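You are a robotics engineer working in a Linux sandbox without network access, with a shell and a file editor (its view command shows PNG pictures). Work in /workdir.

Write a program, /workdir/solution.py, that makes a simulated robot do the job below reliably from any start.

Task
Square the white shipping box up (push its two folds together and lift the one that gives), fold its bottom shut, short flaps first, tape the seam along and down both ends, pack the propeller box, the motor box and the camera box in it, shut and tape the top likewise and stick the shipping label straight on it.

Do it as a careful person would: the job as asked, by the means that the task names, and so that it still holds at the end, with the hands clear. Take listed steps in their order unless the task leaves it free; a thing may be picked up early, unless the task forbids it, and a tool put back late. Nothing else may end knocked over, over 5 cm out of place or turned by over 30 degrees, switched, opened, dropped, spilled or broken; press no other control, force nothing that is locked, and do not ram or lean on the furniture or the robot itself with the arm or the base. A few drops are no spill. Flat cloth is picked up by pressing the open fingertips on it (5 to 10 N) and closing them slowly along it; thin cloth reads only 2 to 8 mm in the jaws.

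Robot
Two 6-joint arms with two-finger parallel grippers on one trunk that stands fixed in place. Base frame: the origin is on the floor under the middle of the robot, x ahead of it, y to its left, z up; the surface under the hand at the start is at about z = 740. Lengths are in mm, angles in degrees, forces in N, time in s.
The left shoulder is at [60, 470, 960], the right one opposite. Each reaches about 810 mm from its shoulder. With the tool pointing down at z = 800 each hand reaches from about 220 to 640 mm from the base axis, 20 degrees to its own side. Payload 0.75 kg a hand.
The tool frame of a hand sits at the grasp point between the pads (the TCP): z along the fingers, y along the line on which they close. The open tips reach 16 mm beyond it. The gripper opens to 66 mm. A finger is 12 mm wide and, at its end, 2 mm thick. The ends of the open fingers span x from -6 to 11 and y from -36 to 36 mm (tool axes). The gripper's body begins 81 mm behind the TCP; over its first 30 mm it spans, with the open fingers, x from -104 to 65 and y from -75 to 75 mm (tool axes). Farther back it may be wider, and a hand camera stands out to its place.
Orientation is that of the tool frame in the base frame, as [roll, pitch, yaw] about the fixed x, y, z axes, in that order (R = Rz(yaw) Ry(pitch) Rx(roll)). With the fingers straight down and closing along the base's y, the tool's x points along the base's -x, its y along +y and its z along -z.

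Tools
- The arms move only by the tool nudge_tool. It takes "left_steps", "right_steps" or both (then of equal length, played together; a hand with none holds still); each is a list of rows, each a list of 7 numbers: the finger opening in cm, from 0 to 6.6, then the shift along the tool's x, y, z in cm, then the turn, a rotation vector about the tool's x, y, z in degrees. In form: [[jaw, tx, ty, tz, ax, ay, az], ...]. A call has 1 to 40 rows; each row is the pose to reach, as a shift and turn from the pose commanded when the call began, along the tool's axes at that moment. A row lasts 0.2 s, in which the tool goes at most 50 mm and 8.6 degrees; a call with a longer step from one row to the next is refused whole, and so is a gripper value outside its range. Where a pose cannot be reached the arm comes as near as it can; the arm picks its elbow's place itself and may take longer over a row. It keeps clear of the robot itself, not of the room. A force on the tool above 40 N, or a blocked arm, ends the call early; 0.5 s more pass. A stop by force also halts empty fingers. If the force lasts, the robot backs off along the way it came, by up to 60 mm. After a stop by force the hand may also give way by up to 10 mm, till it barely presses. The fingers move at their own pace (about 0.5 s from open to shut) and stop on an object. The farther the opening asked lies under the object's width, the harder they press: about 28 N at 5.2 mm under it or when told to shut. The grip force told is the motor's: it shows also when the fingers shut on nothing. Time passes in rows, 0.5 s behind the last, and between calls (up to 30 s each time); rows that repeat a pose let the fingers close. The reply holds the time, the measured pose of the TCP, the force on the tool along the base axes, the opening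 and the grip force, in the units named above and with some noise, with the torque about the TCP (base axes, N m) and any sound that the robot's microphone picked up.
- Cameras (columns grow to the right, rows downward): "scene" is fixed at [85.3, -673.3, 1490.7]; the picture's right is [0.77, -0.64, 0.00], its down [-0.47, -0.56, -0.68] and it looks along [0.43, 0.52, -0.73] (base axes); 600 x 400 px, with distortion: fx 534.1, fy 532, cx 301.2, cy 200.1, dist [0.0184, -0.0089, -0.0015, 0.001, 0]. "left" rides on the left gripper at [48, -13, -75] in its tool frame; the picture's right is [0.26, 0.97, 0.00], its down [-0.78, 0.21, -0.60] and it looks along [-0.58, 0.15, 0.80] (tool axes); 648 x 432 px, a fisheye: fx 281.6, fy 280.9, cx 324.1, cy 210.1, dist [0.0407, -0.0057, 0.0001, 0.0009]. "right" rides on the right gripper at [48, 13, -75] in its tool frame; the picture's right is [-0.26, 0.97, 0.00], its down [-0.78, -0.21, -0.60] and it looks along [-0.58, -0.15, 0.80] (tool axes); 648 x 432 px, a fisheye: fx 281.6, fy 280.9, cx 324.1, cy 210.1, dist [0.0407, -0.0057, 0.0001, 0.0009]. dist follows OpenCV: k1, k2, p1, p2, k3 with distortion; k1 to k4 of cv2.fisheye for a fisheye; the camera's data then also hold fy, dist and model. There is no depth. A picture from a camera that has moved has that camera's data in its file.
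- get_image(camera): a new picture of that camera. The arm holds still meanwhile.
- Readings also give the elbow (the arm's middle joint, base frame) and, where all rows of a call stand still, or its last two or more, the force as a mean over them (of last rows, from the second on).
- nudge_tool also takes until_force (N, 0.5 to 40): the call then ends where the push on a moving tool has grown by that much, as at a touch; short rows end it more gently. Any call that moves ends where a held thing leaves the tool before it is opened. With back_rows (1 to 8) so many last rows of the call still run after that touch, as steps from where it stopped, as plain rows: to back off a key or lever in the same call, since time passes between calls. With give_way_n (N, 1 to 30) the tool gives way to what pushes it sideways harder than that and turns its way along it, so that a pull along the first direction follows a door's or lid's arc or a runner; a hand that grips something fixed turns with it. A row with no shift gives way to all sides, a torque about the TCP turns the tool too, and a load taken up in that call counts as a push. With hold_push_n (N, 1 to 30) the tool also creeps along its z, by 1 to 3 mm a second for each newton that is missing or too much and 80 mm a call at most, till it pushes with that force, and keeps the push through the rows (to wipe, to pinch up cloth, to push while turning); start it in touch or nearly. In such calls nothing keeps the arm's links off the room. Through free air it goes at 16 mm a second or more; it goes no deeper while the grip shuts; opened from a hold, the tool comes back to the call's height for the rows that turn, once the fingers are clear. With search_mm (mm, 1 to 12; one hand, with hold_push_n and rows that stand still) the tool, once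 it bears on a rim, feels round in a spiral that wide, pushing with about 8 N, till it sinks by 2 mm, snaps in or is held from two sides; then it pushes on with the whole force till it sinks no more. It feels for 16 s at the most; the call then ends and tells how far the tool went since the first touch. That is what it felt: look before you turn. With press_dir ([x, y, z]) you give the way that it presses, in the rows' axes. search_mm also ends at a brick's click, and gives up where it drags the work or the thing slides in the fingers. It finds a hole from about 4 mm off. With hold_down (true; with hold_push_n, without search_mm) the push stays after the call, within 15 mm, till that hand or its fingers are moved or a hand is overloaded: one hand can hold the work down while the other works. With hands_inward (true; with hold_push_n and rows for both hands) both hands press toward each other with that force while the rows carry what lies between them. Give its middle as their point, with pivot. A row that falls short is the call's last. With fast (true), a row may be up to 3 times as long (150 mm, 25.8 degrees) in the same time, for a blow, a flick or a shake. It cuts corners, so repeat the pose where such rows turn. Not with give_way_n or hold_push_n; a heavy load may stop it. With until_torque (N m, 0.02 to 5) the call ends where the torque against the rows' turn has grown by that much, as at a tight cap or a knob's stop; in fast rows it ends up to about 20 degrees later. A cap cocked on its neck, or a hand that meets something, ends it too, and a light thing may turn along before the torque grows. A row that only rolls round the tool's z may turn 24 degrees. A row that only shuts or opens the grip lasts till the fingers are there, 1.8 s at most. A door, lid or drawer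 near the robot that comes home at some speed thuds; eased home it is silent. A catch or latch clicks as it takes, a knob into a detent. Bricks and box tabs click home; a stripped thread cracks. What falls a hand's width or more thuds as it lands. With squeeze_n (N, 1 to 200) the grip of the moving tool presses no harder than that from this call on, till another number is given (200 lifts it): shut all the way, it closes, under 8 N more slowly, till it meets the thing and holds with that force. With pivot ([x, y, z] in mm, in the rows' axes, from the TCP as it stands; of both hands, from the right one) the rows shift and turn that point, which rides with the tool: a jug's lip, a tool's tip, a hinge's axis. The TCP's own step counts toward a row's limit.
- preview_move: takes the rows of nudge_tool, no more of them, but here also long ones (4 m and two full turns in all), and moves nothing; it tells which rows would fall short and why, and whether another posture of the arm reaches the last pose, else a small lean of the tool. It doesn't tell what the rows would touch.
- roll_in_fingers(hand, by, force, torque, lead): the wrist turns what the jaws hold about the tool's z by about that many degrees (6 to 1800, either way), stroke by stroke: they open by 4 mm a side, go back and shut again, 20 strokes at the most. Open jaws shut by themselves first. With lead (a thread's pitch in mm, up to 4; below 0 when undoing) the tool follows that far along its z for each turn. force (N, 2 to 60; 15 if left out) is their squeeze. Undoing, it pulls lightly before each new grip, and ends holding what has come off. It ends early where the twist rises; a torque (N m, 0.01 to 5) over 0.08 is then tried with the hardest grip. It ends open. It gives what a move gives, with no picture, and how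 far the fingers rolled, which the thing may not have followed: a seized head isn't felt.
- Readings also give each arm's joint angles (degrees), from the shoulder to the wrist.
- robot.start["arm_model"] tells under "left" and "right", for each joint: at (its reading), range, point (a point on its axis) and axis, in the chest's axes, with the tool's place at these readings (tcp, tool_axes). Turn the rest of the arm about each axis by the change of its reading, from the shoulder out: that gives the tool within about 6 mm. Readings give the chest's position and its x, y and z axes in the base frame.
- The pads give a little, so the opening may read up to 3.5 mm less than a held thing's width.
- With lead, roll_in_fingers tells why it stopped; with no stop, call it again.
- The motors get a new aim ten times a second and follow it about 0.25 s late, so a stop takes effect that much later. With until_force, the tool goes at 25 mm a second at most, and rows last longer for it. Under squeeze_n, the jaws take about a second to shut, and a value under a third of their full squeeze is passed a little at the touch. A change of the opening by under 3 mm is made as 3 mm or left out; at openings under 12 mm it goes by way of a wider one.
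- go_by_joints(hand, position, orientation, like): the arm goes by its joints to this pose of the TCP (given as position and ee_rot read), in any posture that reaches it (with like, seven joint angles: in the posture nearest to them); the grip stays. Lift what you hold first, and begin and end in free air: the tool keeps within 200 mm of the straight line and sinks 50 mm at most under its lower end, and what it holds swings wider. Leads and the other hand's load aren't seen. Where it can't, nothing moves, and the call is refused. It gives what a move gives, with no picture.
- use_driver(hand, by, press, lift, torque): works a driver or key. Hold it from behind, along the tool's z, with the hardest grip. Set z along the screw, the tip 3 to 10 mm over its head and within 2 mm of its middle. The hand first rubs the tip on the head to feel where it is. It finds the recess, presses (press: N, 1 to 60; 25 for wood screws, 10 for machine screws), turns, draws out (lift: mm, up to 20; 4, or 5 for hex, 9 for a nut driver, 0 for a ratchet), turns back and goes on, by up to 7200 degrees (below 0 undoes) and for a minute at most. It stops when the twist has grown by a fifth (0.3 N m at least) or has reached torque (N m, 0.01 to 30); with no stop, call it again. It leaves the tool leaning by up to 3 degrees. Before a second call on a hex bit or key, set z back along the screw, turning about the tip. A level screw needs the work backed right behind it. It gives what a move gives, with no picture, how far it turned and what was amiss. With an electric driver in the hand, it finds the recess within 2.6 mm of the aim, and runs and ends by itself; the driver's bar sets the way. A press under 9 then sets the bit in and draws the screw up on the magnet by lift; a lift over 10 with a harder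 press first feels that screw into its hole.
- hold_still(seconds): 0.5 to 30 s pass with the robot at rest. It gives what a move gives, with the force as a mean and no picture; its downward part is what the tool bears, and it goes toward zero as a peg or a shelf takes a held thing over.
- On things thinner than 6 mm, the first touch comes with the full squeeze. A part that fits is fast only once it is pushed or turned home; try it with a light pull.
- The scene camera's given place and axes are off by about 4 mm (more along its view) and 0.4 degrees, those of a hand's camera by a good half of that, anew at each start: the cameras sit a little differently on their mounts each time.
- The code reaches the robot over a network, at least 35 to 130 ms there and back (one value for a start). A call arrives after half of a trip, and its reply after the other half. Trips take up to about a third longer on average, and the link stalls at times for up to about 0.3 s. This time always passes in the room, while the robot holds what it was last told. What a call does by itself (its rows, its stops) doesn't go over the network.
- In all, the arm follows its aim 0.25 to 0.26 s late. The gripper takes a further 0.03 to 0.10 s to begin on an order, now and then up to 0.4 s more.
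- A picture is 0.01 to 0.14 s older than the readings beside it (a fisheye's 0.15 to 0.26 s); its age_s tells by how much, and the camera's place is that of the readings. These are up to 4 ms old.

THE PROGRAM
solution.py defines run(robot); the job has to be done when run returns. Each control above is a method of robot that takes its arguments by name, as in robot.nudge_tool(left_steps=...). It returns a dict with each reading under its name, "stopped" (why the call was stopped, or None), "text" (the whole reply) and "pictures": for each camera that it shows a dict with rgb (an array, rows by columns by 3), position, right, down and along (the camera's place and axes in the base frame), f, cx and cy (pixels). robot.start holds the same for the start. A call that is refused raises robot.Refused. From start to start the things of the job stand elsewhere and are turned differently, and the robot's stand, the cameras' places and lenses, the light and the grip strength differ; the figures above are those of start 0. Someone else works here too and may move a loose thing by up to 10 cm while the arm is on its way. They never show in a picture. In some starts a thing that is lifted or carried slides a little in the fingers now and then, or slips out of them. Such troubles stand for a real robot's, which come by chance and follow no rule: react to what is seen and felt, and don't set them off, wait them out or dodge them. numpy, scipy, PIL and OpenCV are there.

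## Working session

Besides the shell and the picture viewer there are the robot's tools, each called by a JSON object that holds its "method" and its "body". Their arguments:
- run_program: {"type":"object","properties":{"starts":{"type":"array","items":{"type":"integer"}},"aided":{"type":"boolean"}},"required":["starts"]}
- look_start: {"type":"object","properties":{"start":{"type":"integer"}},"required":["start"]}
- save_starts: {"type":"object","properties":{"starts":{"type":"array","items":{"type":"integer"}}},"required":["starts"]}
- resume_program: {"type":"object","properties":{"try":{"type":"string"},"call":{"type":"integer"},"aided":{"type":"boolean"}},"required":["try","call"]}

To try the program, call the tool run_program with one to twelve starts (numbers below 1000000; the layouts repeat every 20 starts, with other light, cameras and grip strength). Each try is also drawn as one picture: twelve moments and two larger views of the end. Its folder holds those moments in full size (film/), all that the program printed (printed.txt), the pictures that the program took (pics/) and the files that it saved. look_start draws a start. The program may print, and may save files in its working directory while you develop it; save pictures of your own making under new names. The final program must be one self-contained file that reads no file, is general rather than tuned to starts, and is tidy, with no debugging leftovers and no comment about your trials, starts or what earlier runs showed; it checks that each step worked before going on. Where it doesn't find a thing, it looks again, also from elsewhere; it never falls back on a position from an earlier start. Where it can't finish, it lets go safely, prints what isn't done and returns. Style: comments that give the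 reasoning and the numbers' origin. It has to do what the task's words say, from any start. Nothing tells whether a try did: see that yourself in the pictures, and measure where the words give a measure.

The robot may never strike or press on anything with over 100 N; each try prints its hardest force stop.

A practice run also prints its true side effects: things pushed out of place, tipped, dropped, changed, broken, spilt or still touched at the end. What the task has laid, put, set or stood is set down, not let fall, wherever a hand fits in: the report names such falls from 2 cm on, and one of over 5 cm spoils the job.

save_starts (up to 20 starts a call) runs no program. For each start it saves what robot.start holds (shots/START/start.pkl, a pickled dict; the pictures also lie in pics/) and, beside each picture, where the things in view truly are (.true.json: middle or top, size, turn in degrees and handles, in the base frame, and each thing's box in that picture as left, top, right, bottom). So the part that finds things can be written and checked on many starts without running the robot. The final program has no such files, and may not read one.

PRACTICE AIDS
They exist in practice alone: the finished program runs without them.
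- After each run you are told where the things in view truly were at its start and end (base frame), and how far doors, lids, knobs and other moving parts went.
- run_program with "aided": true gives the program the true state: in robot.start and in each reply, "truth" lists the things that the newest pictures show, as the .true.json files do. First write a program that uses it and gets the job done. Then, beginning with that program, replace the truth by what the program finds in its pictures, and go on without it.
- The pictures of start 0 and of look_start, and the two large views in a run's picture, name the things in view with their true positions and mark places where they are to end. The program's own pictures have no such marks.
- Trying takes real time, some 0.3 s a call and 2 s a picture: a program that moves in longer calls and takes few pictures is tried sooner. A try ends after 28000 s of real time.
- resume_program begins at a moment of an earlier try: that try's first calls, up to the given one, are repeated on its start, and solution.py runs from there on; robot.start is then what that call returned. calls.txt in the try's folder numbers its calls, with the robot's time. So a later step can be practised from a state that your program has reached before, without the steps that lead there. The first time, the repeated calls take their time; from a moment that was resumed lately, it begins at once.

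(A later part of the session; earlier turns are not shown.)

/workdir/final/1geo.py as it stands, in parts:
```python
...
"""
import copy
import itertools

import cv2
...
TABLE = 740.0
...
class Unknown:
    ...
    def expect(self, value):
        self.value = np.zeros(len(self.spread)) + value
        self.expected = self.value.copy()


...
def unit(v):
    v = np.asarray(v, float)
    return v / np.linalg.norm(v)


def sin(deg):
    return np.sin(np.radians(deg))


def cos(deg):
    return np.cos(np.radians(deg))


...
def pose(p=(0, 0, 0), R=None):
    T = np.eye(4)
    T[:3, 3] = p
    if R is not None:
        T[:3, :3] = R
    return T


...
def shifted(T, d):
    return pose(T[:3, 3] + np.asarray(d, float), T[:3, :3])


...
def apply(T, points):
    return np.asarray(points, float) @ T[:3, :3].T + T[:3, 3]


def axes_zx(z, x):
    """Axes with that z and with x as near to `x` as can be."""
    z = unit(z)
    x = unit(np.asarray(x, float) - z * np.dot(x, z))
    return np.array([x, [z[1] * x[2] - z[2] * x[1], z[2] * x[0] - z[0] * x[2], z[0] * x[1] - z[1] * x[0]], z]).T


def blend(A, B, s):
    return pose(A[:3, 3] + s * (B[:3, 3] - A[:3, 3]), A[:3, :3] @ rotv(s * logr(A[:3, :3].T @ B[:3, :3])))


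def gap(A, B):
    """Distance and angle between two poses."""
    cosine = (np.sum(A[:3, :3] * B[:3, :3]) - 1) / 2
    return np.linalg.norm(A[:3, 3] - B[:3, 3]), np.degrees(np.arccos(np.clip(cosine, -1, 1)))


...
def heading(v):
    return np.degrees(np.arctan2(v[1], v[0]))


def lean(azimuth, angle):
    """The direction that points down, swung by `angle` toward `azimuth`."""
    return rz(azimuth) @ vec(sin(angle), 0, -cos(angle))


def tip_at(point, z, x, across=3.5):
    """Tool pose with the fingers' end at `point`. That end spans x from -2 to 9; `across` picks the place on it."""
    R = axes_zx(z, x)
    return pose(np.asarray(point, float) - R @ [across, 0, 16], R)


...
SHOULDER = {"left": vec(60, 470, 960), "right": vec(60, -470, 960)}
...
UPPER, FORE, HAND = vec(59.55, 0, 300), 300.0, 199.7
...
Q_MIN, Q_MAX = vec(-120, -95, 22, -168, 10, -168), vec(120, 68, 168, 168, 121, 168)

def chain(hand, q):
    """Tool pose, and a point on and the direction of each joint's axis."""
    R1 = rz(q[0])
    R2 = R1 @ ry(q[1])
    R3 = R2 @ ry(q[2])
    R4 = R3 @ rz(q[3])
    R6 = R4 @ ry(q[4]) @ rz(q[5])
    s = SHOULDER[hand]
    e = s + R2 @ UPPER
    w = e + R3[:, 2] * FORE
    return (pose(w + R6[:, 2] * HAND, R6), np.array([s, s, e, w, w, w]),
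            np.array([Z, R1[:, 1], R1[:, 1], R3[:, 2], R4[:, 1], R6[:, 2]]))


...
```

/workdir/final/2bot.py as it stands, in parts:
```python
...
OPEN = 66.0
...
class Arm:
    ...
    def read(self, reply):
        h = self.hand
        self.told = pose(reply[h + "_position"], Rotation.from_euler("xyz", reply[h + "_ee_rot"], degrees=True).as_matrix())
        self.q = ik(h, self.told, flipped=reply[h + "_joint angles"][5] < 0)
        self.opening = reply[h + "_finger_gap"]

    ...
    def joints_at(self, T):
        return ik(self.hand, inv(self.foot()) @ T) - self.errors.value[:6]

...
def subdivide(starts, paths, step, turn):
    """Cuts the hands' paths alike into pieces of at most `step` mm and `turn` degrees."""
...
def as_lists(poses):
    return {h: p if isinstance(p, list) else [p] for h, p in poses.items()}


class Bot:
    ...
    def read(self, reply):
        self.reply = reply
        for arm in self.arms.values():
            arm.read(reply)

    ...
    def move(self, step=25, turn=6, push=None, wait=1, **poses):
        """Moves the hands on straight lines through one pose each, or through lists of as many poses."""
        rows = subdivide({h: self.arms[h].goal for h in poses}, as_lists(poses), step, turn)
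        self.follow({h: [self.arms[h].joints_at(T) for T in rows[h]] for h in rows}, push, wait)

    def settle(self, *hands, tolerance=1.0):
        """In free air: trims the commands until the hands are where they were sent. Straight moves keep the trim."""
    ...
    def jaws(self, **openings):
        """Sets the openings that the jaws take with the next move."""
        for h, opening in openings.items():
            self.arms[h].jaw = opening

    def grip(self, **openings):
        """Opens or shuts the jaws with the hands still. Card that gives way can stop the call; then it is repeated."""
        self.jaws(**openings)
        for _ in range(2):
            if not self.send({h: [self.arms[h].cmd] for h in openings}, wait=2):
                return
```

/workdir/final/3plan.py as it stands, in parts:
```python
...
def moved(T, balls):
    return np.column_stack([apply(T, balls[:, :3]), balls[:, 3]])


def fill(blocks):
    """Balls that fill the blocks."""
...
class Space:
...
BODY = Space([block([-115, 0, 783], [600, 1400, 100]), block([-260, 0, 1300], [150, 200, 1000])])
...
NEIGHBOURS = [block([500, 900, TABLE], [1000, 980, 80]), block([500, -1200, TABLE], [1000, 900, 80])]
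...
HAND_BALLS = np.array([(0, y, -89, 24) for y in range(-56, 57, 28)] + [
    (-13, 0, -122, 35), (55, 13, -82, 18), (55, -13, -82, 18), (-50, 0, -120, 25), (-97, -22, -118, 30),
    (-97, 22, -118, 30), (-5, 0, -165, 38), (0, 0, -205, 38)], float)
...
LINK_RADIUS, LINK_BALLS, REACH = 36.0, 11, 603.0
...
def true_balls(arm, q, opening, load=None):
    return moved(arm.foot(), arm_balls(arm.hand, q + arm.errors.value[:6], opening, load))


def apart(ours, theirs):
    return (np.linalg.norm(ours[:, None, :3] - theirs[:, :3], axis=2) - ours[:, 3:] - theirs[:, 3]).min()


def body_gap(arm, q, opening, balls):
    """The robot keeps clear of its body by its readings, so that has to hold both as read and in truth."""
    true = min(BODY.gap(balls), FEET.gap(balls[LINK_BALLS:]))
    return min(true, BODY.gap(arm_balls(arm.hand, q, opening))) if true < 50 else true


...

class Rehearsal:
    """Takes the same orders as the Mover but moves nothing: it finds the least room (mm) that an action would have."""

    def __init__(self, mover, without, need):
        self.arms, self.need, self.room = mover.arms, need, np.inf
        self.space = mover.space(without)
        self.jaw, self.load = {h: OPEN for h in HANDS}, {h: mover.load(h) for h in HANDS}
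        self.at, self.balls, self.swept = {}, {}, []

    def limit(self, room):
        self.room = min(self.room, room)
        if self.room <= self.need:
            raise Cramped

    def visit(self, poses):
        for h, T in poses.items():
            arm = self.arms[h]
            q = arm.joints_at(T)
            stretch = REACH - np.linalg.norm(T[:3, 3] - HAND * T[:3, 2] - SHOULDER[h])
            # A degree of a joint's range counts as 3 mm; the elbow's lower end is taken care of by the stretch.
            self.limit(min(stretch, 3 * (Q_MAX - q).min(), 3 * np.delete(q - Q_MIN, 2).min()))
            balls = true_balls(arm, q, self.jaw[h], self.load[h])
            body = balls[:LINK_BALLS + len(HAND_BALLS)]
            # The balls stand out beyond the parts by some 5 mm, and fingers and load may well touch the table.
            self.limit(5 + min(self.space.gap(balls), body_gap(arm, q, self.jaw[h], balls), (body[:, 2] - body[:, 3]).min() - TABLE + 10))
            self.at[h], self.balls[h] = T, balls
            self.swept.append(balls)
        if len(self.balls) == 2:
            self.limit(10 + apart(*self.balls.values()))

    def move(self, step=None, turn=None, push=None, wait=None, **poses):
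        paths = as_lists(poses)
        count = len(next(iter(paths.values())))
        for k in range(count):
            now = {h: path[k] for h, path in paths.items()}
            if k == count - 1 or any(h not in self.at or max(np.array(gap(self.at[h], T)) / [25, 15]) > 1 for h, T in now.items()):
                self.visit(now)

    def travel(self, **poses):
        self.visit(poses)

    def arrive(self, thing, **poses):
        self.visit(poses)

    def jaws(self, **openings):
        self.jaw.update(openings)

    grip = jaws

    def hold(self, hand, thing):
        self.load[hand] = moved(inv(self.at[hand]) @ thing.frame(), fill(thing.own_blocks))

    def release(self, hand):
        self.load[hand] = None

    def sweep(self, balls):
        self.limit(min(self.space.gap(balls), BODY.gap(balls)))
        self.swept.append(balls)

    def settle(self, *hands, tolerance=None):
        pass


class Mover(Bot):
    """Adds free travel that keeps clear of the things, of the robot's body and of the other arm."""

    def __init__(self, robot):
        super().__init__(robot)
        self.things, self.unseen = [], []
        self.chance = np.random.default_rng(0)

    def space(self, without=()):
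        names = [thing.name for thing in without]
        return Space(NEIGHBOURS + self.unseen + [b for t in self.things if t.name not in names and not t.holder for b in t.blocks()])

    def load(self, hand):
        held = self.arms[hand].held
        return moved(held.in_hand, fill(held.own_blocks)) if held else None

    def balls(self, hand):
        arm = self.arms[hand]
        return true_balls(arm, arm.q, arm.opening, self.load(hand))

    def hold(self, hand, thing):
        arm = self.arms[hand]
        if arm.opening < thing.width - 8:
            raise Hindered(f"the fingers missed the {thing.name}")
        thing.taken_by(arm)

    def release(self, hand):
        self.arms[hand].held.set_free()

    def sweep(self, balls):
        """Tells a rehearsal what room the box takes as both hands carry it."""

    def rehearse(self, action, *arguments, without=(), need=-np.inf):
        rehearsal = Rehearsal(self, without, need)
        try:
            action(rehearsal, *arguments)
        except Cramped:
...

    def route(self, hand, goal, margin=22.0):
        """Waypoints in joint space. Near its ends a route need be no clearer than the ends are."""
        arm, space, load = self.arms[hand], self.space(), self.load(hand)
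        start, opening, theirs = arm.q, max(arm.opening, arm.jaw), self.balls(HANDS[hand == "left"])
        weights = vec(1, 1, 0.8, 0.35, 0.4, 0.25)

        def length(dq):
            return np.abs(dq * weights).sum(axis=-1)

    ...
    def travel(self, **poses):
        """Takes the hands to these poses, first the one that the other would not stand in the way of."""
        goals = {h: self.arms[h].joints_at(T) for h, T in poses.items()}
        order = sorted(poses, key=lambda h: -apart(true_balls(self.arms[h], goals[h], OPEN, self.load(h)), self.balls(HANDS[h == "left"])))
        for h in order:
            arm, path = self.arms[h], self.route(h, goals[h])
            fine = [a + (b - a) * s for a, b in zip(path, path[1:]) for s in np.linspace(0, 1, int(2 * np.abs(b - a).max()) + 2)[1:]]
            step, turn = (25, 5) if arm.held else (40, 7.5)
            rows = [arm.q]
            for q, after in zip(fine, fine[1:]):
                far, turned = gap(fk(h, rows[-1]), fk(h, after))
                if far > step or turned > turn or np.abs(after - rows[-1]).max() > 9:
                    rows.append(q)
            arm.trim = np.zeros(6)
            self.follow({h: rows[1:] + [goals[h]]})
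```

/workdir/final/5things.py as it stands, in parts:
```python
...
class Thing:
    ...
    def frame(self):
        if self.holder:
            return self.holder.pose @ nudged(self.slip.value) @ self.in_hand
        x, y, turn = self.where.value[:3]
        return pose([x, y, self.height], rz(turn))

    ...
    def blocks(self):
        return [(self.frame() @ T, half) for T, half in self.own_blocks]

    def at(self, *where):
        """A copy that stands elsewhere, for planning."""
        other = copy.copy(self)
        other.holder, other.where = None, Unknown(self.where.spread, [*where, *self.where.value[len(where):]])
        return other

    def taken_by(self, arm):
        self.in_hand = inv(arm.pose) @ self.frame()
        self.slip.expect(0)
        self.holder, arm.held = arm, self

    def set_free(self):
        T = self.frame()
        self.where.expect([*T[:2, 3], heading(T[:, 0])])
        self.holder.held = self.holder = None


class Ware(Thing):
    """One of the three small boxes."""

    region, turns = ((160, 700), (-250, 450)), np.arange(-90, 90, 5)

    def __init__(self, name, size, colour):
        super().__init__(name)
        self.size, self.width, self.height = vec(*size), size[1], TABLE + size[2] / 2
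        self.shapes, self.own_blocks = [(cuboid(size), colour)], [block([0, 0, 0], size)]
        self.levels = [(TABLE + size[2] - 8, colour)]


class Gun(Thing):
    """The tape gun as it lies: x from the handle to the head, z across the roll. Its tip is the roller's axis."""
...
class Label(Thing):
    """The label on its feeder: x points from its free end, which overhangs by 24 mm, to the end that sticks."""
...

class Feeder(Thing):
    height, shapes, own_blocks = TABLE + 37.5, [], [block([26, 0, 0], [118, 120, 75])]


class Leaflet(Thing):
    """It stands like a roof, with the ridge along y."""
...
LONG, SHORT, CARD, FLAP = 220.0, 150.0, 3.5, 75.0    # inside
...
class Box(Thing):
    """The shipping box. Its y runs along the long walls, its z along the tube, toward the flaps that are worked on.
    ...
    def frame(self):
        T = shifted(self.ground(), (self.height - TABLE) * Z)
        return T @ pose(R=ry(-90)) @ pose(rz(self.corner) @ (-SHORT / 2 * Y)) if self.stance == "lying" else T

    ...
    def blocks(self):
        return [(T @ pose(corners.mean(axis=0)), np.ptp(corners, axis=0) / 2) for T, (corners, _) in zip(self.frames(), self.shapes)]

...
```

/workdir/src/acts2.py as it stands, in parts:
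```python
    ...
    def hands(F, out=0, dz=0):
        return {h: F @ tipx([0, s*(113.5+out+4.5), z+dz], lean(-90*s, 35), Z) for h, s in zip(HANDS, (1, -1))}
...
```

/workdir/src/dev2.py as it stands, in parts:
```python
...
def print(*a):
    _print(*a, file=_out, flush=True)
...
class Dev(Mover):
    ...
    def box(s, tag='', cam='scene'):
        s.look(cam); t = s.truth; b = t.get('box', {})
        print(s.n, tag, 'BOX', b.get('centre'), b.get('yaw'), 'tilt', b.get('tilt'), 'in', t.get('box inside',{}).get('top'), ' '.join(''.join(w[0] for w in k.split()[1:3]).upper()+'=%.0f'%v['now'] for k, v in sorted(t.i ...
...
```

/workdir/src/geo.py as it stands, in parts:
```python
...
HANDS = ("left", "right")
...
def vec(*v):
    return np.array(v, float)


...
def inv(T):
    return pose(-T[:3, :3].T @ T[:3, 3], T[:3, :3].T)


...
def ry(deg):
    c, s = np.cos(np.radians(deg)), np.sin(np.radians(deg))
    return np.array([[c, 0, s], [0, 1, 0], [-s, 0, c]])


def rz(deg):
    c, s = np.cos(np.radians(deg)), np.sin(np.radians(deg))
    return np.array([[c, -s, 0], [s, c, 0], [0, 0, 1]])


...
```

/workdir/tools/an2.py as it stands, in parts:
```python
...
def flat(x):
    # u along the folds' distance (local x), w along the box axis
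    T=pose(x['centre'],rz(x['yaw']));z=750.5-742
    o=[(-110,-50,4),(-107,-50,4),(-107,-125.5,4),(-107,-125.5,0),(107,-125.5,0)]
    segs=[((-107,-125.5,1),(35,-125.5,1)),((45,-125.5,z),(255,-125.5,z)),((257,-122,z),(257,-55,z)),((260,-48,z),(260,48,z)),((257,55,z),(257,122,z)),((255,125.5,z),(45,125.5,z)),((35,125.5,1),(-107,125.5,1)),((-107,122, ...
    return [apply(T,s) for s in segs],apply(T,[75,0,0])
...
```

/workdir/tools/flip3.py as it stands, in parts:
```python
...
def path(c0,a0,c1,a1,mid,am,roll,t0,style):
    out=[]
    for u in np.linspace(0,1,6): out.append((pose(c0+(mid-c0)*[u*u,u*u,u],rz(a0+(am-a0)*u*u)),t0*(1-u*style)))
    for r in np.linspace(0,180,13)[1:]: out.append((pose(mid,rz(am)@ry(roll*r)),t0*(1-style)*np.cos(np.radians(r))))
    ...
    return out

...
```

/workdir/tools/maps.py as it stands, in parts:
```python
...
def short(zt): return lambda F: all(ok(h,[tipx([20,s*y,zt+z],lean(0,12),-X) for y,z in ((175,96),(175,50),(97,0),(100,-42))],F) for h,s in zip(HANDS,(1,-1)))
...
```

```bash
cd /workdir; cat src/e42.py | head -30; cat runs/059_start10/out.txt | head -30; cat > final/6acts.py <<'EOF'


# ---------------------------------------------------------------------------------------------------------------
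# Actions. Each gives orders to `bot`, the real one or a rehearsal of it. Its last arguments are the ways in which
# it can be done. Side +1 is the left hand's, side -1 the right hand's.

# A hand that has nothing to do waits here, high and far out, with its camera toward the work.
REST = {"left": pose([250, 400, 1080], axes_zx(lean(-50, 25), -rz(-50) @ X)),
        "right": pose([270, -470, 1080], axes_zx(lean(50, 25), -rz(50) @ X))}


def both(function, *arguments):
    return {"left": function(1, *arguments), "right": function(-1, *arguments)}


def other(hand):
    return HANDS[hand == "left"]


def pick(bot, thing, hand, grasp):
    """Takes a thing from the table. `grasp` is the tool's pose in the thing's frame."""
    def above(height):
        return {hand: shifted(thing.frame() @ grasp, height * Z)}

    bot.jaws(**{hand: min(OPEN, thing.width + 18)})
    bot.travel(**{other(hand): REST[other(hand)]})
    bot.arrive(thing, **above(75))
    for height in (45, 0):
        bot.move(**above(height), step=10)
        bot.settle(hand)
    lifted = above(80)
    bot.grip(**{hand: 0})
    bot.hold(hand, thing, grasp)
    bot.move(**lifted, step=12)


def put(bot, thing, hand, grasp, place):
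    """Lays the thing down with its frame at `place`. For the last 8 mm the arm no longer bears its weight."""
    def above(height):
        return {hand: shifted(place @ grasp, height * Z)}

    grasp = bot.hold(hand, thing, grasp)
    bot.travel(**above(70))
    grasp = bot.hold(hand, thing, grasp)
    bot.move(**above(40), step=12)
    bot.settle(hand)
    bot.move(**above(8), step=10)
    bot.release(hand)
    bot.move(**above(0), step=3)
    bot.grip(**{hand: min(OPEN, thing.width + 18)})
    bot.move(**above(70), step=12)


# While the box lies flat, its folds are at these y of its ground frame.
FOLDS = {1: LONG / 2, -1: -LONG / 2 - SHORT}


def slide(bot, box, target, along, slants, facings):
    """Slides the flat box over the table between the fingertips. Upright fingers press its folds down, so it stays flat."""
    def at_fold(side, ground, out, height):
        slant, facing = slants[side < 0], facings[side < 0]
        fold = FOLDS[side] + (side < 0) * SHORT * (1 - cos(box.corner))
        return ground @ tip_at([along, fold + side * out, height], lean(-90 * side, slant), side * facing * Y, 3.5 - 5.5 * facing)

    start, end = box.ground(), target.ground()
    bot.jaws(left=OPEN, right=OPEN)
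    bot.arrive(box, **both(at_fold, start, 12, 50))
    bot.move(**both(at_fold, start, 12, 6), step=10)
    bot.settle(*HANDS, tolerance=1.5)
    bot.move(**both(lambda side: [at_fold(side, start, out, -0.5) for out in (12, 0)]), step=3)
    way = [blend(start, end, s) for s in (0, 0, *np.linspace(0, 1, 7))]
    bot.move(**both(lambda side: [at_fold(side, ground, 0, -0.5) for ground in way]), step=8, turn=2,
             push=both(lambda side: -6 * side * way[5][:3, 1] - Z))
    for ground in way[4::2]:
        bot.sweep(moved(ground @ inv(start), box.balls()))
    bot.move(**both(lambda side: [at_fold(side, end, 8, height) for height in (2, 20)]), step=5)
    bot.move(**both(at_fold, end, 12, 60))


def open_up(bot, box):
    """Pushes the folds together and lifts the right one, which gives, along its arc till the box is square.

    Each fingertip stands on the table and leans so that its leading edge meets the fold at the crease, 3 and 5 mm up.
    As the left wall rises, the left hand leans out of its way.
    """
    ground = box.ground()

    def left(corner, out=0, height=-1):
        slant = np.interp(corner, [20, 80], [17, 52])
        return ground @ tip_at([0, FOLDS[1] + 11 * cos(slant) + 3 * sin(corner) + out, height], lean(-90, slant), Y, 9)

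    def right(corner, out=0, height=4):
        radius = np.interp(corner, [0, 30, 60], [SHORT, SHORT - 2, SHORT - 10])
        y = -LONG / 2 - radius * cos(corner) - CARD * sin(corner) - out
        return ground @ tip_at([0, y, height + radius * sin(corner)], lean(90, 28), -Y, -2)

    def swing(first, last, **how):
        corners = np.linspace(first, last, int((last - first) / 4) + 2)
        bot.move(left=[left(corner) for corner in corners], right=[right(corner) for corner in corners], **how)

    squeeze = both(lambda side: -16 * side * ground[:3, 1])
    bot.jaws(left=OPEN, right=OPEN)
    bot.arrive(box, left=left(0, 13, 45), right=right(0, 13, 50))
    bot.move(left=left(0, 12, 5), right=right(0, 12, 10), step=10)
    bot.settle(*HANDS, tolerance=1.5)
    bot.move(left=[left(0, 12), left(0)], right=[right(0, 12), right(0)], step=3)
    bot.move(left=[left(0)] * 3, right=[right(0)] * 3, push=squeeze)
    swing(0, 10, push=squeeze)
    swing(10, 92, wait=10)
    for corner in (10, 50, 92):
        bot.sweep(box.at(*box.where.value[:3], corner).balls())
    bot.move(right=[right(corner) for corner in range(88, 20, -4)] + [right(24, 25), right(24, 25, 60)])
    bot.move(left=left(92, 10, 60), step=12)


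def stand_up(bot, box, target, facing):
    """Scoops up the upper bottom flap, pinches it, and turns the box bottom up in the air; dragged, it would fall flat.

    Without a target only the scooping is rehearsed.
    """
    rise, half = CARD + SHORT * sin(box.corner), LONG_HINGE + FLAP
    far_edge = box.ground() @ pose([half, -SHORT / 2 * cos(box.corner), 0])

    def at_flap(edge, tipped, slant, opening):
        """The lower pad, 28 mm from its end, is at the flap's edge while the box is tipped about `edge`."""
        R = axes_zx(lean(0, slant), -facing * Y)
        return edge @ pose(ry(tipped) @ [-2 * half, 0, rise + 2 * (opening == 0)] - R @ [3.5, facing * opening / 2, -12], R)

    scoop = at_flap(far_edge, 0, 45, OPEN)
    bot.jaws(right=OPEN)
    bot.travel(left=REST["left"])
    bot.arrive(box, right=shifted(scoop, far_edge[:3, :3] @ [-40, 0, 24]))
    bot.settle("right", tolerance=2)
    bot.move(right=[shifted(scoop, far_edge[:3, :3] @ [-8, 0, -8])] + [at_flap(far_edge, a, 45 + a / 3, OPEN) for a in range(0, 26, 3)], step=6)
    bot.jaws(right=0)
    bot.move(right=at_flap(far_edge, 32, 58, 0), wait=3)
    end = target.ground() @ pose([-CARD - SHORT / 2 * sin(box.corner), 0, 0]) if target else far_edge
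    way = [(shifted(blend(far_edge, end, s), 25 * Z), 32 + 58 * s) for s in np.linspace(0, bool(target), 8)]
    bot.move(right=[at_flap(edge, a, 90 - a, 0) for edge, a in way], step=10)
    for edge, a in way[::2]:
        bot.sweep(moved(edge @ pose(R=ry(a)) @ inv(far_edge), box.balls()))
    if target:
        down = shifted(at_flap(end, 90, 0, 0), -Z)
        bot.move(right=down, step=5)
        bot.grip(right=40)
        bot.move(right=shifted(down, 60 * Z))


def carry(bot, box, target, bend, slants):
    """Carries the box by its upright short flaps. By turning them it bends the corners to `bend` on the way, if given."""
    def at_flap(side, rim, corner, lift):
        R = rz(corner - 90)
        return rim @ pose(side * (LONG / 2 * Y + R @ (CARD / 2 * Y)) + (45 + lift) * Z, R @ axes_zx(lean(0, slants[side < 0]), -X))

    start, end = box.rim(), target.rim()
    way = [(blend(start, end, s), box.corner) for s in np.linspace(0, 1, 7)]
    if bend:
        way += [(end, corner) for corner in (*np.linspace(box.corner, bend, 14), *[bend] * 4, *np.linspace(bend, target.corner, 8))]
    bot.jaws(left=40, right=40)
    bot.arrive(box, **both(at_flap, *way[0], 62))
    bot.settle(*HANDS, tolerance=2)
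    bot.move(**both(at_flap, *way[0], 0), step=12)
    bot.grip(left=0, right=0)
    bot.move(**both(at_flap, *way[0], 12), step=6)
    bot.move(**both(lambda side: [at_flap(side, rim, corner, 12) for rim, corner in way]), step=20)
    for rim, corner in way[3::3]:
        bot.sweep(box.at(*rim[:2, 3], heading(rim[:, 0]), corner).balls())
    bot.move(**both(at_flap, *way[-1], -1), step=4)
    bot.grip(left=36, right=36)
    bot.move(**both(at_flap, *way[-1], 62), step=15)


def crease(bot, box, opening, slants):
    """Folds the short flaps in and pinches each against its wall. Bent that far, they spring back to about level."""
    rim = box.rim()

    def astride(side, inward, height):
        """The inner fingertip's place, from the flap's hinge, while the jaws are open."""
        point = [20, side * (LONG / 2 - inward + OPEN / 2), SHORT_HINGE - LONG_HINGE + height]
        return rim @ tip_at(point, lean(0, slants[side < 0]), -X)

    def arc(side):
        return [astride(side, 52 * sin(a) - np.interp(a, [0, 60, 90], [20, 8, 6]), 52 * cos(a) + CARD * sin(a)) for a in np.arange(0, 91, 7.5)]

    inward = (OPEN + opening) / 2 - CARD
    bot.jaws(left=OPEN, right=OPEN)
    bot.arrive(box, **both(astride, -32, 100))
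    bot.settle(*HANDS, tolerance=2)
    bot.move(**both(astride, -32, 55))
    bot.move(**both(arc))
    bot.move(**both(astride, inward, -38), step=8)
    bot.grip(left=opening, right=opening)
    bot.move(**both(astride, inward, -38), wait=4)
    bot.grip(left=OPEN, right=OPEN)
    bot.move(**both(astride, inward, 100), step=15)


def fold(bot, box, swings):
    """Folds both long flaps down at once, so that the pushes cancel. They spring back half way."""
    rim = box.rim()

    def on_flap(side, a, out=0):
        off = np.interp(a, [-35, 0, 60, 90], [11, 8, 6, CARD]) + out
        point = [side * (SHORT / 2 - 60 * sin(a) + off * cos(a)), 0, 60 * cos(a) + off * sin(a)]
        azimuth = 90 + 90 * side + swings[side < 0]
        return rim @ tip_at(point, lean(azimuth, np.interp(a, [-35, 0, 90], [52, 42, 52])), -rz(azimuth) @ X, 0)

    def against(side, a):
        return rim[:3, :3] @ vec(-side * cos(a), 0, -sin(a)) * np.interp(a, [-30, 0, 30, 90], [0, 4, 7, 9])

    first = min(0, *box.flaps.value[2:])
    bot.jaws(left=0, right=0)
    bot.arrive(box, **both(on_flap, first, 24))
    bot.settle(*HANDS, tolerance=2)
    bot.move(**both(on_flap, first, 3))
    for last in (20, 55, 92):
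        bot.move(**both(lambda side: [on_flap(side, a) for a in np.linspace(first, last, 7)]), push=both(against, last), wait=3)
        first = last
    bot.move(**both(lambda side: [on_flap(side, a) for a in range(90, 19, -10)] + [on_flap(side, 20, 20)]))


# The jaws hold the handle next to the roll, near the gun's centre of weight, and lean toward its head.
GUN_GRASP = pose([-44, -17, 4], axes_zx(lean(0, 35), X))


def tape(bot, box, gun, steepest, swing):
    """Rolls the tape up one end, along the seam and down the other end, while the left hand keeps the flaps shut.

    Tape sticks where the roller presses with some 6 N. The gun is always drawn, never pushed, or it would jam.
    """
    rim = box.rim()

    def roller(y, z, pitch):
        """At pitch 0 the handle points up; with more it leans the way that the gun goes."""
        return rim @ pose([0, y, z], np.column_stack([-Z, -Y, -X]) @ rz(pitch)) @ pose(-gun.tip) @ grasp

    def roll(rows):
        for y, z, pitch, push_y, push_z, step in rows:
            bot.move(right=roller(y, z, pitch), push={"right": rim[:3, :3] @ [0, push_y, push_z]}, step=step, turn=3, wait=int(y == -122))

    def on_seam(height):
        return rim @ tip_at([0, 85, height], lean(-90, 38), Y, -2)

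    def beside_seam(height):
        return rim @ tip_at([62, -10, height], lean(180 + swing, 48), rz(swing) @ X, -2)

    grasp = bot.hold("right", gun, GUN_GRASP)
    bot.jaws(left=62)
    bot.arrive(box, left=on_seam(85))
    bot.move(left=on_seam(62))
    bot.settle("left")
    bot.move(left=on_seam(25), step=8, push={"left": -14 * Z})
    bot.jaws(left=40)
    bot.move(left=on_seam(CARD), step=5, push={"left": -20 * Z})
    box.flaps.expect(90)
    bot.travel(right=roller(-150, -55, -10))
    grasp = bot.hold("right", gun, GUN_GRASP)
    bot.move(right=roller(-150, -55, -10))
    bot.settle("right")
    # The roller's axis (y, z), the gun's pitch, the push (y, z) and the length of a row. The end walls are at 113.5.
    roll([(-133, -55, -10, 0, 0, 5), (-122, -55, -10, 7, 0, 4), (-122, 0, -5, 7, 3, 5), (-122.4, 8, 2, 6.7, -0.4, 4),
          (-118, 12.5, 10, 5.6, -3.7, 4), (-112, 14, 17, 3, -6, 4), (-65, 14, 22, 3, -6, 5)])
    # The tape now holds the flaps, and the left hand clears the seam. It goes on holding the box down.
    bot.move(left=on_seam(30), step=8)
    bot.jaws(left=30)
    bot.travel(left=beside_seam(40))
    bot.move(left=beside_seam(CARD), step=8, push={"left": -20 * Z})
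    # The tape sticks a little behind the roller, which therefore leaves the edge slowly and still pressing.
    roll([(y, z, steepest, *rest) for y, z, *rest in (
        (96, 13.7, 2, -7, 6), (104, 13.7, 2, -7, 3), (112, 12.7, 2, -7, 2), (120, 9.7, 1, -7, 2), (126, 3.7, 0, -6, 2),
        (127, -2.3, -2, -4, 2), (124, -7.3, -7, -2, 2), (124, -53, -7, -3, 4), (134, -53, 0, 0, 5), (134, -20, 0, 0, 3))])
    # Drawn away from the box, the tape tightens over the blade and is cut.
    roll([(134, 30, 45, 0, 0, 5), (134, 70, 30, 0, 0, 6), (134, 110, 20, 0, 0, 8)])
    bot.move(left=beside_seam(60), step=12)


def clasp(frame, half, roll, tilt, swing, slant, out=0):
    """Both hands on opposite walls. The left one's open fingers roll the box, the right one's shut fingers are its pivot."""
    left = tip_at([half + out + 5.5 * abs(sin(tilt)), 0, 0], [-cos(tilt), 0, -sin(tilt)], [-sin(tilt), 0, cos(tilt)])
    return {"left": frame @ pose(R=rx(roll)) @ left, "right": frame @ tip_at([-half - out - 3, 0, 0], lean(swing, slant), -Z)}


def squeezed(bot, clasps, force, **how):
    """Moves through the clasps while the hands press toward each other."""
    across = unit(apply(clasps[-1]["left"], [3.5, 0, 16]) - apply(clasps[-1]["right"], [3.5, 0, 16]))
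    bot.move(**{h: [poses[h] for poses in clasps] for h in HANDS}, push=both(lambda side: -side * force * across), **how)


def take_between(bot, box, *hold):
    bot.jaws(left=OPEN, right=0)
    bot.arrive(box, **clasp(*hold, 25))
    bot.settle(*HANDS)
    bot.move(**clasp(*hold), step=5)
    squeezed(bot, [clasp(*hold)] * 3, 15)


def set_down(bot, frame, *hold):
    lowered = clasp(shifted(frame, -3 * Z), *hold)
    squeezed(bot, [lowered], 15, step=4)
    squeezed(bot, [lowered] * 3, 0)
    bot.move(**clasp(frame, *hold, 25), step=6)


# Here the box turns clear of the table and of the robot's plate, and both arms reach it with level hands.
TURNING_PLACE = pose([315, 15, 995], rz(48))


def flip(bot, box, target, tilt, swing):
    """Turns the box over between the hands, which hold the long walls 86 mm from the shut bottom.

    Without a target only the lifting is rehearsed.
    """
    half, start = SHORT / 2 + CARD, box.rim() @ pose(-82 * Z)

    def way(frame, roll, tilt, shares):
        """From the table straight up, then over to the turning place."""
        frames = [shifted(blend(frame, TURNING_PLACE, s * s), (s - s * s) * (TURNING_PLACE - frame)[2, 3] * Z) for s in shares]
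        for T in frames[::2]:
            bot.sweep(moved(T @ pose(R=rx(roll)) @ inv(start), box.balls()))
        return [clasp(T, half, roll, tilt * (1 - s * s), swing + (-30 - swing) * s, 45 + 15 * s) for T, s in zip(frames, shares)]

    take_between(bot, box, start, half, 0, tilt, swing, 45)
    squeezed(bot, way(start, 0, tilt, np.linspace(0.1, 1, 7)), 15, step=10, turn=4)
    if target:
        end = target.ground() @ pose(86 * Z)
        squeezed(bot, [clasp(TURNING_PLACE, half, -roll, 0, -30, 60) for roll in range(6, 181, 6)], 15)
        squeezed(bot, way(end, -180, -35, np.linspace(1, 0.12, 7)), 15, step=15, turn=4)
        set_down(bot, end, half, -180, -35, swing, 45)


def shove(bot, box, target, turn, tilt, swing):
    """Carries the box between the hands, by its long walls or (turn 90) by its ends, once its flaps give no hold."""
    start, end = (b.rim() @ pose(-28 * Z, rz(turn)) for b in (box, target))
    hold = (LONG / 2 if turn else SHORT / 2) + CARD, 0, tilt, swing, 45
    take_between(bot, box, start, *hold)
    way = [shifted(blend(start, end, s), 9 * Z) for s in np.linspace(0, 1, 7)]
    squeezed(bot, [clasp(way[0], *hold)], 15, step=5)
    squeezed(bot, [clasp(T, *hold) for T in way], 15, step=15)
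    for T in way[2::2]:
        bot.sweep(moved(T @ inv(start), box.balls()))
    set_down(bot, end, *hold)


def flare(bot, box, slants):
    """Bends the long top flaps outward, where they stay at some 30 degrees: between upright ones no hand fits in."""
    rim = box.rim()

    def astride(side, x, height):
        return rim @ tip_at([side * (x + OPEN / 2), 0, height + 2], lean(-90 * side, slants[side < 0]), side * Y)

    def swing(first, last, force):
        angles = np.linspace(first, last, 6)
        bot.move(**both(lambda side: [astride(side, SHORT / 2 + 55 * sin(a), 55 * cos(a)) for a in angles]),
                 push=both(lambda side: rim[:3, :3] @ vec(side * cos(last), 0, -sin(last)) * force), wait=2)

    bot.jaws(left=OPEN, right=OPEN)
    bot.arrive(box, **both(astride, 60, 98))
    bot.settle(*HANDS, tolerance=2)
    bot.move(**both(astride, 60, 55), step=12)
    bot.move(**both(astride, 72, 55), step=6)
    swing(0, 34, 8)
    swing(34, 68, 8)
    bot.sweep(box.at(flaps=[0, 0, -70, -70]).balls())
    swing(68, 15, 0)
    bot.move(**both(astride, 85, 98))


def ware_grasp(ware, turn, slant=22, off=None):
    """From above, across the ware's width; as given, it is the grasp for packing."""
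    point = [ware.slot[4] if off is None else off, 0, ware.size[2] / 2 - 3]
    return pose(R=rz(turn)) @ pose(point, axes_zx(lean(0, slant), -X))


def stow(bot, box, ware):
    """Sets the ware in the left hand down in its slot."""
    x, y, turn, roll, _ = ware.slot

    def above(height):
        # High up the left arm does not reach the far end, so the ware goes there as it sinks.
        place = [x, np.interp(height, [120, 180], [y, 24]), 2 * CARD + ware.size[2] / 2 + height]
        return box.ground() @ pose(place, rx(-roll) @ rz(turn - 90 * round(heading(grasp[:, 2]) / 90))) @ grasp

    grasp = bot.hold("left", ware, ware_grasp(ware, 0))
    bot.arrive(box, left=above(180))
    grasp = bot.hold("left", ware, grasp)
    bot.move(left=[above(180), above(120), above(100)], step=12)
    bot.settle("left")
    bot.move(left=above(3 + ware.width / 2 * sin(roll)), step=8)
    bot.release("left")
    bot.grip(left=ware.width + 10)
    bot.move(left=[above(120), above(180)], step=15)


def label_grasp(skew, bend):
    """The fingertips are 14 mm in from the free end. They point `skew` off the label's length and `bend` down against it."""
    R = ry(bend) @ rz(skew) @ axes_zx(X, -Y)
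    return pose(vec(-43, -0.3 * skew, 0) - R @ [3.5, 0, 16], R)


def peel(bot, label, skew):
    """Pinches the label's free end and peels it off upward. It then hangs 15 degrees below the fingers' line."""
    def at_label(back, *shift):
        return label.frame() @ shifted(label_grasp(skew, 18), shift) @ pose(-back * Z)

    bot.jaws(left=24)
    bot.travel(right=REST["right"])
    bot.arrive(label, left=at_label(35, 0, 0, 0))
    for back in (25, 0):
        bot.move(left=at_label(back, 0, 0, 0), step=5)
        bot.settle("left")
    bot.grip(left=0)
    bot.move(left=[at_label(0, x, 0, z) for x, z in ((0, 12), (3, 30), (10, 55), (20, 85), (20, 130))], step=4)
    bot.hold("left", label, label_grasp(skew, -15))


LABEL_X = 32.0    # on the lid's half at +x; its edge stays 8 mm from the lid's


def stick(bot, box, label, skew, swing):
    """Sets the label's far end on the lid and lowers the rest about it; the right hand holds it down and rubs it on."""
    lid = box.rim() @ pose([LABEL_X, 0, 5.5], rz(-90))

    def lowered(angle, dip, back=0, up=0):
        """The label's line slopes by `angle` down to its far end, the fingers' line by `dip`."""
        root = pose(vec(57 - 100 * cos(angle) - back, 0, 100 * sin(angle) + up), ry(dip + 15))
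        return lid @ root @ pose([43, 0, 0]) @ grasp

    def pressing(x, height):
        return lid @ tip_at([x, 0, height], lean(180 + swing, 25), rz(swing) @ X)

    def press(x):
        bot.move(right=pressing(x, 15), step=10)
        bot.move(right=pressing(x, -1), step=4, push={"right": -8 * Z})

    grasp = bot.hold("left", label, label_grasp(skew, -15))
    bot.jaws(right=50)
    bot.arrive(box, left=lowered(36, 20, up=40), right=pressing(95, 50))
    for angle in (36, 30, 22, 14, 7, 2):
        bot.move(left=lowered(angle, np.interp(angle, [2, 36], [31, 20])), step=4)
        bot.settle("left")
    bot.release("left")
    press(20)
    bot.jaws(left=12)
    bot.move(left=[lowered(2, 31, 3, 3.5)] * 4 + [lowered(2, 31, 52, 4.5)], step=3)
    bot.move(left=lowered(2, 31, 77, 57))
    for last, x in zip((20, 48, -10, -30), (48, -10, -30, -50)):
        bot.move(right=pressing(last, 15), step=6)
        press(x)
    bot.move(right=[pressing(-50, 15), pressing(0, 70)], step=10)
EOF
```

```text
import re
def run(robot):
    b = Dev(robot, cal={h: [0]*9 for h in HANDS}); rng = np.random.default_rng(1); out = []; plate = [block([-115, 0, 783], 0, [600, 1400, 100])]
    while len(out) < 90:
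        h = HANDS[len(out) % 2]; a = b.arms[h]; R = axes_zx(lean(rng.uniform(-120, 120), rng.uniform(0, 85)), rz(rng.uniform(0, 360)) @ X)
        p = vec(rng.uniform(150, 330), rng.uniform(-50, 300)*(1 if h == 'left' else -1), rng.uniform(750, 850)); d = [X, Z, unit(X+Z)][rng.integers(3)]
        P = [pose(p+d*s, R) for s in np.arange(100, -15, -3)]; Q = [a.joints_at(T) for T in P]
        if any((q < Q_MIN).any() or (q > Q_MAX).any() for q in Q): continue
        g = [ball_gaps(b.balls(h, q), plate) for q in Q]
        if g[0].min() < 35 or g[-1].min() > -12: continue
        t = preview(b, h, P); m = re.search(r'row (\d+)[^;]*body', t)
        if len(out) < 2: print(t[:500])
        k = int(m.group(1))-1 if m else None; out.append((h, P, t))
        print(h[0], k, *(() if k is None else (round(g[k].min()), 'ball', g[k].argmin(), 'at', b.balls(h, Q[k])[g[k].argmin(), :3].round())))
    pickle.dump(out, open('prev.pkl', 'wb'))
left hand would fall short: row 24, 25, 26, 27, 28, 29, 30, 31, 32, 33, 34, 35, 36, 37, 38, 39 (row 24: the arm would meet the robot's body; short by 4.0 mm and 0.0 degrees; no clear posture reaches the last pose from here; it does with the tool turned by [3.0, 28.0, 9.0] degrees about the base axes)
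l 23 -4 ball 0 at [194. 203. 851.]
right hand would fall short: row 26, 27, 28, 29, 30, 31, 32, 33, 34, 35, 36, 37, 38, 39 (row 26: the arm would meet the robot's body; short by 4.0 mm and 0.0 degrees; no clear posture reaches the last pose from here)
r 25 0 ball 17 at [ 167. -205.  838.]
l None
r 27 -11 ball 6 at [ 164. -204.  840.]
l 23 -12 ball 10 at [175. 363. 851.]
r None
l 20 -5 ball 16 at [205.  83. 820.]
r None
l None
r 17 2 ball 13 at [129. -99. 840.]
l 12 2 ball 17 at [147. 118. 840.]
r 27 0 ball 13 at [ 131. -260.  838.]
l 38 -19 ball 7 at [184. 100. 790.]
r 25 -8 ball 19 at [ 193. -134.  834.]
l None
r 31 -25 ball 10 at [ 146. -243.  838.]
l 24 3 ball 17 at [136. 282. 841.]
r 25 -18 ball 6 at [185. -86. 824.]
l 17 -1 ball 17 at [154. 274. 837.]
r 20 -5 ball 9 at [  65. -119.  858.]
l 23 2 ball 17 at [153. 222. 840.]
r None
l 37 -32 ball 9 at [180. 101. 831.]
r 37 -13 ball 4 at [ 196. -237.  831.]
l 26 -13 ball 9 at [194. 311. 847.]
r 22 -1 ball 13 at [ 162. -247.  837.]
l None
r 33 -6 ball 0 at [ 195. -354.  848.]
```

```bash
cd /workdir; python3 - <<'EOF'
import re
p='final/3plan.py'; s=open(p).read()
a=s.index('class Rehearsal:'); b=s.index('class Mover(Bot):')
s=s[:a]+'''class Rehearsal:
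    """Takes the same orders as the real bot but moves nothing: it finds the least room (mm) that an action would have."""

    def __init__(self, arms, space, need):
        self.arms, self.space, self.need, self.room = arms, space, need, np.inf
        self.jaw, self.load = {h: OPEN for h in HANDS}, {h: None for h in HANDS}
        self.at, self.q, self.balls, self.swept = {}, {}, {}, []

    def limit(self, room):
        self.room = min(self.room, room)
        if self.room <= self.need:
            raise Cramped

    def travel(self, **poses):
        for h, T in poses.items():
            arm = self.arms[h]
            q = arm.joints_at(T)
            stretch = REACH - np.linalg.norm(T[:3, 3] - HAND * T[:3, 2] - SHOULDER[h])
            # A degree of a joint's range counts as 3 mm; the elbow's lower end is taken care of by the stretch.
            self.limit(min(stretch, 3 * (Q_MAX - q).min(), 3 * np.delete(q - Q_MIN, 2).min()))
            balls = true_balls(arm, q, self.jaw[h], self.load[h])
            body = balls[:LINK_BALLS + len(HAND_BALLS)]
            # The balls stand out beyond the parts by some 5 mm, and fingers and load may well touch the table.
            self.limit(5 + min(self.space.gap(balls), body_gap(arm, q, self.jaw[h], balls), (body[:, 2] - body[:, 3]).min() - TABLE + 10))
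            self.at[h], self.q[h], self.balls[h] = T, q, balls
            self.swept.append(balls)
        if len(self.balls) == 2:
            self.limit(10 + apart(*self.balls.values()))

    def arrive(self, thing, **poses):
        self.travel(**poses)

    def move(self, step=None, turn=None, push=None, wait=None, **poses):
        paths = as_lists(poses)
        if self.at.keys() >= paths.keys():
            paths = subdivide(self.at, paths, 50, 25)
        count = len(next(iter(paths.values())))
        for k in range(count):
            now, before = {h: path[k] for h, path in paths.items()}, dict(self.q)
            if k == count - 1 or any(h not in self.at or max(np.array(gap(self.at[h], T)) / [25, 15]) > 1 for h, T in now.items()):
                self.travel(**now)
                # A wrist that whirls round passes its singularity or the end of its range.
                self.limit(min(90 - np.abs(self.q[h] - before.get(h, self.q[h])).max() for h in now))

    def jaws(self, **openings):
        self.jaw.update(openings)

    grip = jaws

    def hold(self, hand, thing, grasp):
        grasp = inv(thing.in_hand) if thing.holder else grasp
        self.load[hand] = moved(inv(grasp), thing.own_balls)
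        return grasp

    def release(self, hand):
        self.load[hand] = None

    def sweep(self, balls):
        """Takes in the room that the box needs as it is moved. Flat, it passes under the robot's plate."""
        self.limit(min(self.space.gap(balls), BODY.gap(np.vstack([balls[balls[:, 2] > TABLE + 25], [500, 0, 0, 0]]))))
        self.swept.append(balls)

    def settle(self, *hands, tolerance=None):
        pass


'''+s[b:]
a=s.index('    def load(self, hand):'); b=s.index('    def route(')
s=s[:a]+'''    def load(self, hand):
        held = self.arms[hand].held
        return moved(held.in_hand, held.own_balls) if held else None

    def balls(self, hand):
        arm = self.arms[hand]
        return true_balls(arm, arm.q, arm.opening, self.load(hand))

    def release(self, hand):
        self.arms[hand].held.set_free()

    def sweep(self, balls):
        """Only a rehearsal needs to know."""

    def rehearse(self, space, need, action, *arguments):
        """Rehearses an action, and breaks off where it has no more room than `need`."""
        rehearsal = Rehearsal(self.arms, space, need)
        try:
            action(rehearsal, *arguments)
        except Cramped:
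            pass
        return rehearsal

'''+s[b:]
s=s.replace('''        names = [thing.name for thing in without]
        return Space(NEIGHBOURS + self.unseen + [b for t in self.things if t.name not in names and not t.holder for b in t.blocks()])''','''        return Space(NEIGHBOURS + self.unseen + [b for t in self.things if t not in without and not t.holder for b in t.blocks()])''')
s=s.replace('HANDS[hand == "left"]','other(hand)').replace('HANDS[h == "left"]','other(h)')
open(p,'w').write(s)

p='final/6acts.py'; s=open(p).read()
s=s.replace('''def other(hand):
    return HANDS[hand == "left"]


''','')
s=s.replace('''        fold = FOLDS[side] + (side < 0) * SHORT * (1 - cos(box.corner))
        return ground @ tip_at([along, fold + side * out, height], lean(-90 * side, slant), side * facing * Y, 3.5 - 5.5 * facing)''','''        fold = vec(along, LONG / 2, 0) if side > 0 else vec(along, -LONG / 2 - SHORT * cos(box.corner), SHORT * sin(max(box.corner - 4, 0)))
        return ground @ tip_at(fold + [0, side * out, height], lean(-90 * side, slant), side * facing * Y, 3.5 - 5.5 * facing)''')
s=s.replace('''# While the box lies flat, its folds are at these y of its ground frame.
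FOLDS = {1: LONG / 2, -1: -LONG / 2 - SHORT}


''','').replace('FOLDS[1]','LONG / 2')
s=s.replace('''    box.flaps.expect(90)
''','').replace('''    bot.travel(left=beside_seam(40))
''','''    bot.move(left=beside_seam(40))
''')
open(p,'w').write(s)

p='final/1geo.py'; s=open(p).read()
s=s.replace('''def chain(hand, q):''','''def other(hand):
    return HANDS[hand == "left"]


def chain(hand, q):''')
open(p,'w').write(s)

p='final/5things.py'; s=open(p).read()
s=s.replace('''    def at(self, *where):
        """A copy''','''    @functools.cached_property
    def own_balls(self):
        return fill(self.own_blocks)

    def at(self, *where):
        """A copy''')
s=s.replace('''    def taken_by(self, arm):
        self.in_hand = inv(arm.pose) @ self.frame()
        self.slip.expect(0)
        self.holder, arm.held = arm, self
''','''    def taken_by(self, arm, in_hand):
        self.holder, self.in_hand, arm.held = arm, in_hand, self
        self.slip.expect(0)
''')
s=s.replace('''    """One of the three small boxes."""''','''    """One of the three small boxes.

    Its slot: x, y and turn in the shipping box, the roll that keeps the hand off the near flap, and how far from its
    middle it is held. The hand fits in only with its rail along the box, so the wares lie crosswise; and they keep to
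    the middle, where the short flaps do not reach when they are creased.
    """''')
s=s.replace('''    def __init__(self, name, size, colour):
        super().__init__(name)
''','''    def __init__(self, name, size, colour, slot):
        super().__init__(name)
        self.slot, self.packed = slot, False
''')
s=s.replace('''class Feeder(Thing):
''','''class Feeder(Thing):
    """It is placed by the label on it."""

''')
open(p,'w').write(s)
p='final/1geo.py'; s=open(p).read()
s=s.replace('import copy\n','import copy\nimport functools\n');open(p,'w').write(s)
EOF
cat > final/8plan.py <<'EOF'


# ---------------------------------------------------------------------------------------------------------------
# Planning. The arms reach little, so each stage of the work has its own place, found by rehearsing it there.

AMPLE, SCANT = 14.0, -2.0    # room with which a search is content, and below which nothing is tried

# The ways in which each action can be done, the plainest first.
WAYS = {
    slide: list(itertools.product((0, -45, -85, 45), itertools.product((0, -12), repeat=2), itertools.product((1, -1), repeat=2))),
    open_up: [()],
    stand_up: [(1,), (-1,)],
    carry: [(slants,) for slants in itertools.product((0, 20, -20), repeat=2)],
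    crease: [(slants,) for slants in itertools.product((12, 22, 2), repeat=2)],
    fold: [(swings,) for swings in itertools.product((35, 50, 20), repeat=2)],
    tape: list(itertools.product((55, 45), (0, 25, -25))),
    flip: list(itertools.product((50, 40), (-30, -45, -15))),
    shove: list(itertools.product((0, 90), (50, 40), (-30, -45, 0))),
    flare: [(slants,) for slants in itertools.product((12, 24, 0), repeat=2)],
    stow: [()],
    put: [()],
    pick: [()],
    peel: [()],
    stick: [(0,), (-30,), (30,)],
}


def grid(middle, *ranges):
    """Places (x, y, turn), the nearest to `middle` first; a degree counts as 3 mm."""
    places = np.array(list(itertools.product(*(np.arange(*r) for r in ranges))), float)
    return places[np.linalg.norm((places - middle[:3]) * [1, 1, 3], axis=1).argsort()]


class Planner(Looker):
    def best(self, space, need, action, *arguments):
        """The rehearsal of the roomiest way to do an action, or None if none has more room than `need`."""
        best = None
        for way in WAYS[action]:
            rehearsal = self.rehearse(space, need, action, *arguments, *way)
            if rehearsal.room > need:
                best, need = rehearsal, rehearsal.room + 2
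                best.order = (action, *arguments, *way)
                if need > AMPLE:
                    break
        return best

    def room(self, space, need, work):
        """The least room that a list of actions has; no more than `need` tells that it falls short."""
        least = AMPLE
        for order in work:
            best = self.best(space, need, *order)
            if not best:
                return need
            least = min(least, best.room)
        return least
EOF
cat > tools/feas.py <<'EOF'
import sys,pickle,time,glob,os
for f in sorted(glob.glob('/workdir/final/[1-6]*.py')): exec(open(f).read())
Looker=Mover
exec(open('/workdir/final/8plan.py').read())
np.set_printoptions(suppress=True,linewidth=200,precision=0)
L=pickle.load(open('/workdir/v/layouts.pkl','rb'))
class R0: start=pickle.load(open('/workdir/shots/10/start.pkl','rb'))
def world(k):
    l=L[k];p=Planner(R0)
    p.wares=[Ware('propeller box',(140,44,30),YELLOW,(0,-40,180,10,38)),Ware('motor box',(52,52,40),RED,(41,24,0,3,0)),Ware('camera box',(70,48,34),BLUE,(-32,24,180,3,8))]
    p.box,p.gun,p.label,p.feeder,p.leaflet=Box(),Gun('tape gun'),Label('label'),Feeder('feeder'),Leaflet('leaflet')
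    p.things=p.wares+[p.box,p.gun,p.label,p.feeder,p.leaflet]
    for t in p.things: t.where.expect(l['label' if t.name=='feeder' else t.name])
    for h in HANDS: p.arms[h].errors.expect(l['err'][h])
    return p
def search(p,space,work,places,mk):
    best,most=None,-60
    for w in places:
        r=p.room(space,most+1,work(mk(*w)))
        if r>most+1: best,most=w,r
        if most>=AMPLE: break
    return best,most
EOF
cat > /tmp/f1.py <<'EOF'
exec(open('/workdir/tools/feas.py').read())
p=world(30);sp=p.space([p.box,*p.wares]);sg=p.space([p.box,p.gun,*p.wares])
def show(sp,*o):
    t=time.time();b=p.best(sp,-200,*o);print(o[0].__name__,b and (round(b.room),b.order[len(o):]),'%.2fs'%(time.time()-t))
b=p.box
show(sp,open_up,b);show(sp,stand_up,b.at(382,-182,0,36),None);S=b.at(345,-85,0,47,stance='on flaps');show(sp,stand_up,b.at(382,-182,0,36),S)
show(sp,carry,S,S.at(350,-85,0,90),137);B=S.at(333,-70,48,90);show(sp,carry,S.at(350,-85,0,90),B,None)
show(sp,crease,B,26);show(sp,fold,B);show(sg,tape,B,p.gun);U=B.at(338,-52,48,90,stance='on bottom');show(sp,flip,B,U)
P=U.at(333,-18,47);show(sp,carry,U,P,None);show(sp,flare,P)
for w in p.wares: show(sp,stow,P,w)
P=P.at(flaps=[0,0,-32,-32]);show(sp,crease,P,26);show(sp,fold,P);show(sg,tape,P,p.gun);E=P.at(420,-100,43,flaps=[90]*4);show(sp,shove,P.at(flaps=[90]*4),E)
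sl=p.space([p.box,p.label,p.feeder,*p.wares]);show(sl,peel,p.label,0);show(sp,stick,E,p.label,0);show(sp,slide,b,b.at(360,-200,10))
show(p.space([p.gun]),pick,p.gun,'right',GUN_GRASP)
EOF
python3 /tmp/f1.py
```

```text
open_up (-6, ()) 0.02s
stand_up (4, (1,)) 0.01s
stand_up (4, (1,)) 0.01s
carry (25, ((20, 0),)) 0.03s
carry (12, ((0, 0),)) 0.03s
crease (18, ((12, 12),)) 0.01s
fold (38, ((35, 35),)) 0.01s
tape (28, (55, 25)) 0.03s
flip (5, (50, -30)) 0.07s
carry (14, ((0, 0),)) 0.01s
flare (14, ((12, 12),)) 0.01s
stow (36, ()) 0.00s
stow (33, ()) 0.00s
stow (55, ()) 0.00s
crease (37, ((12, 12),)) 0.01s
fold (32, ((35, 35),)) 0.01s
tape (-14, (55, 0)) 0.05s
shove (-9, (90, 50, -30)) 0.06s
peel (36, ()) 0.00s
stick (17, (0,)) 0.01s
slide (-18, (-85, (0, 0), (-1, 1))) 0.09s
pick (17, ()) 0.00s
```

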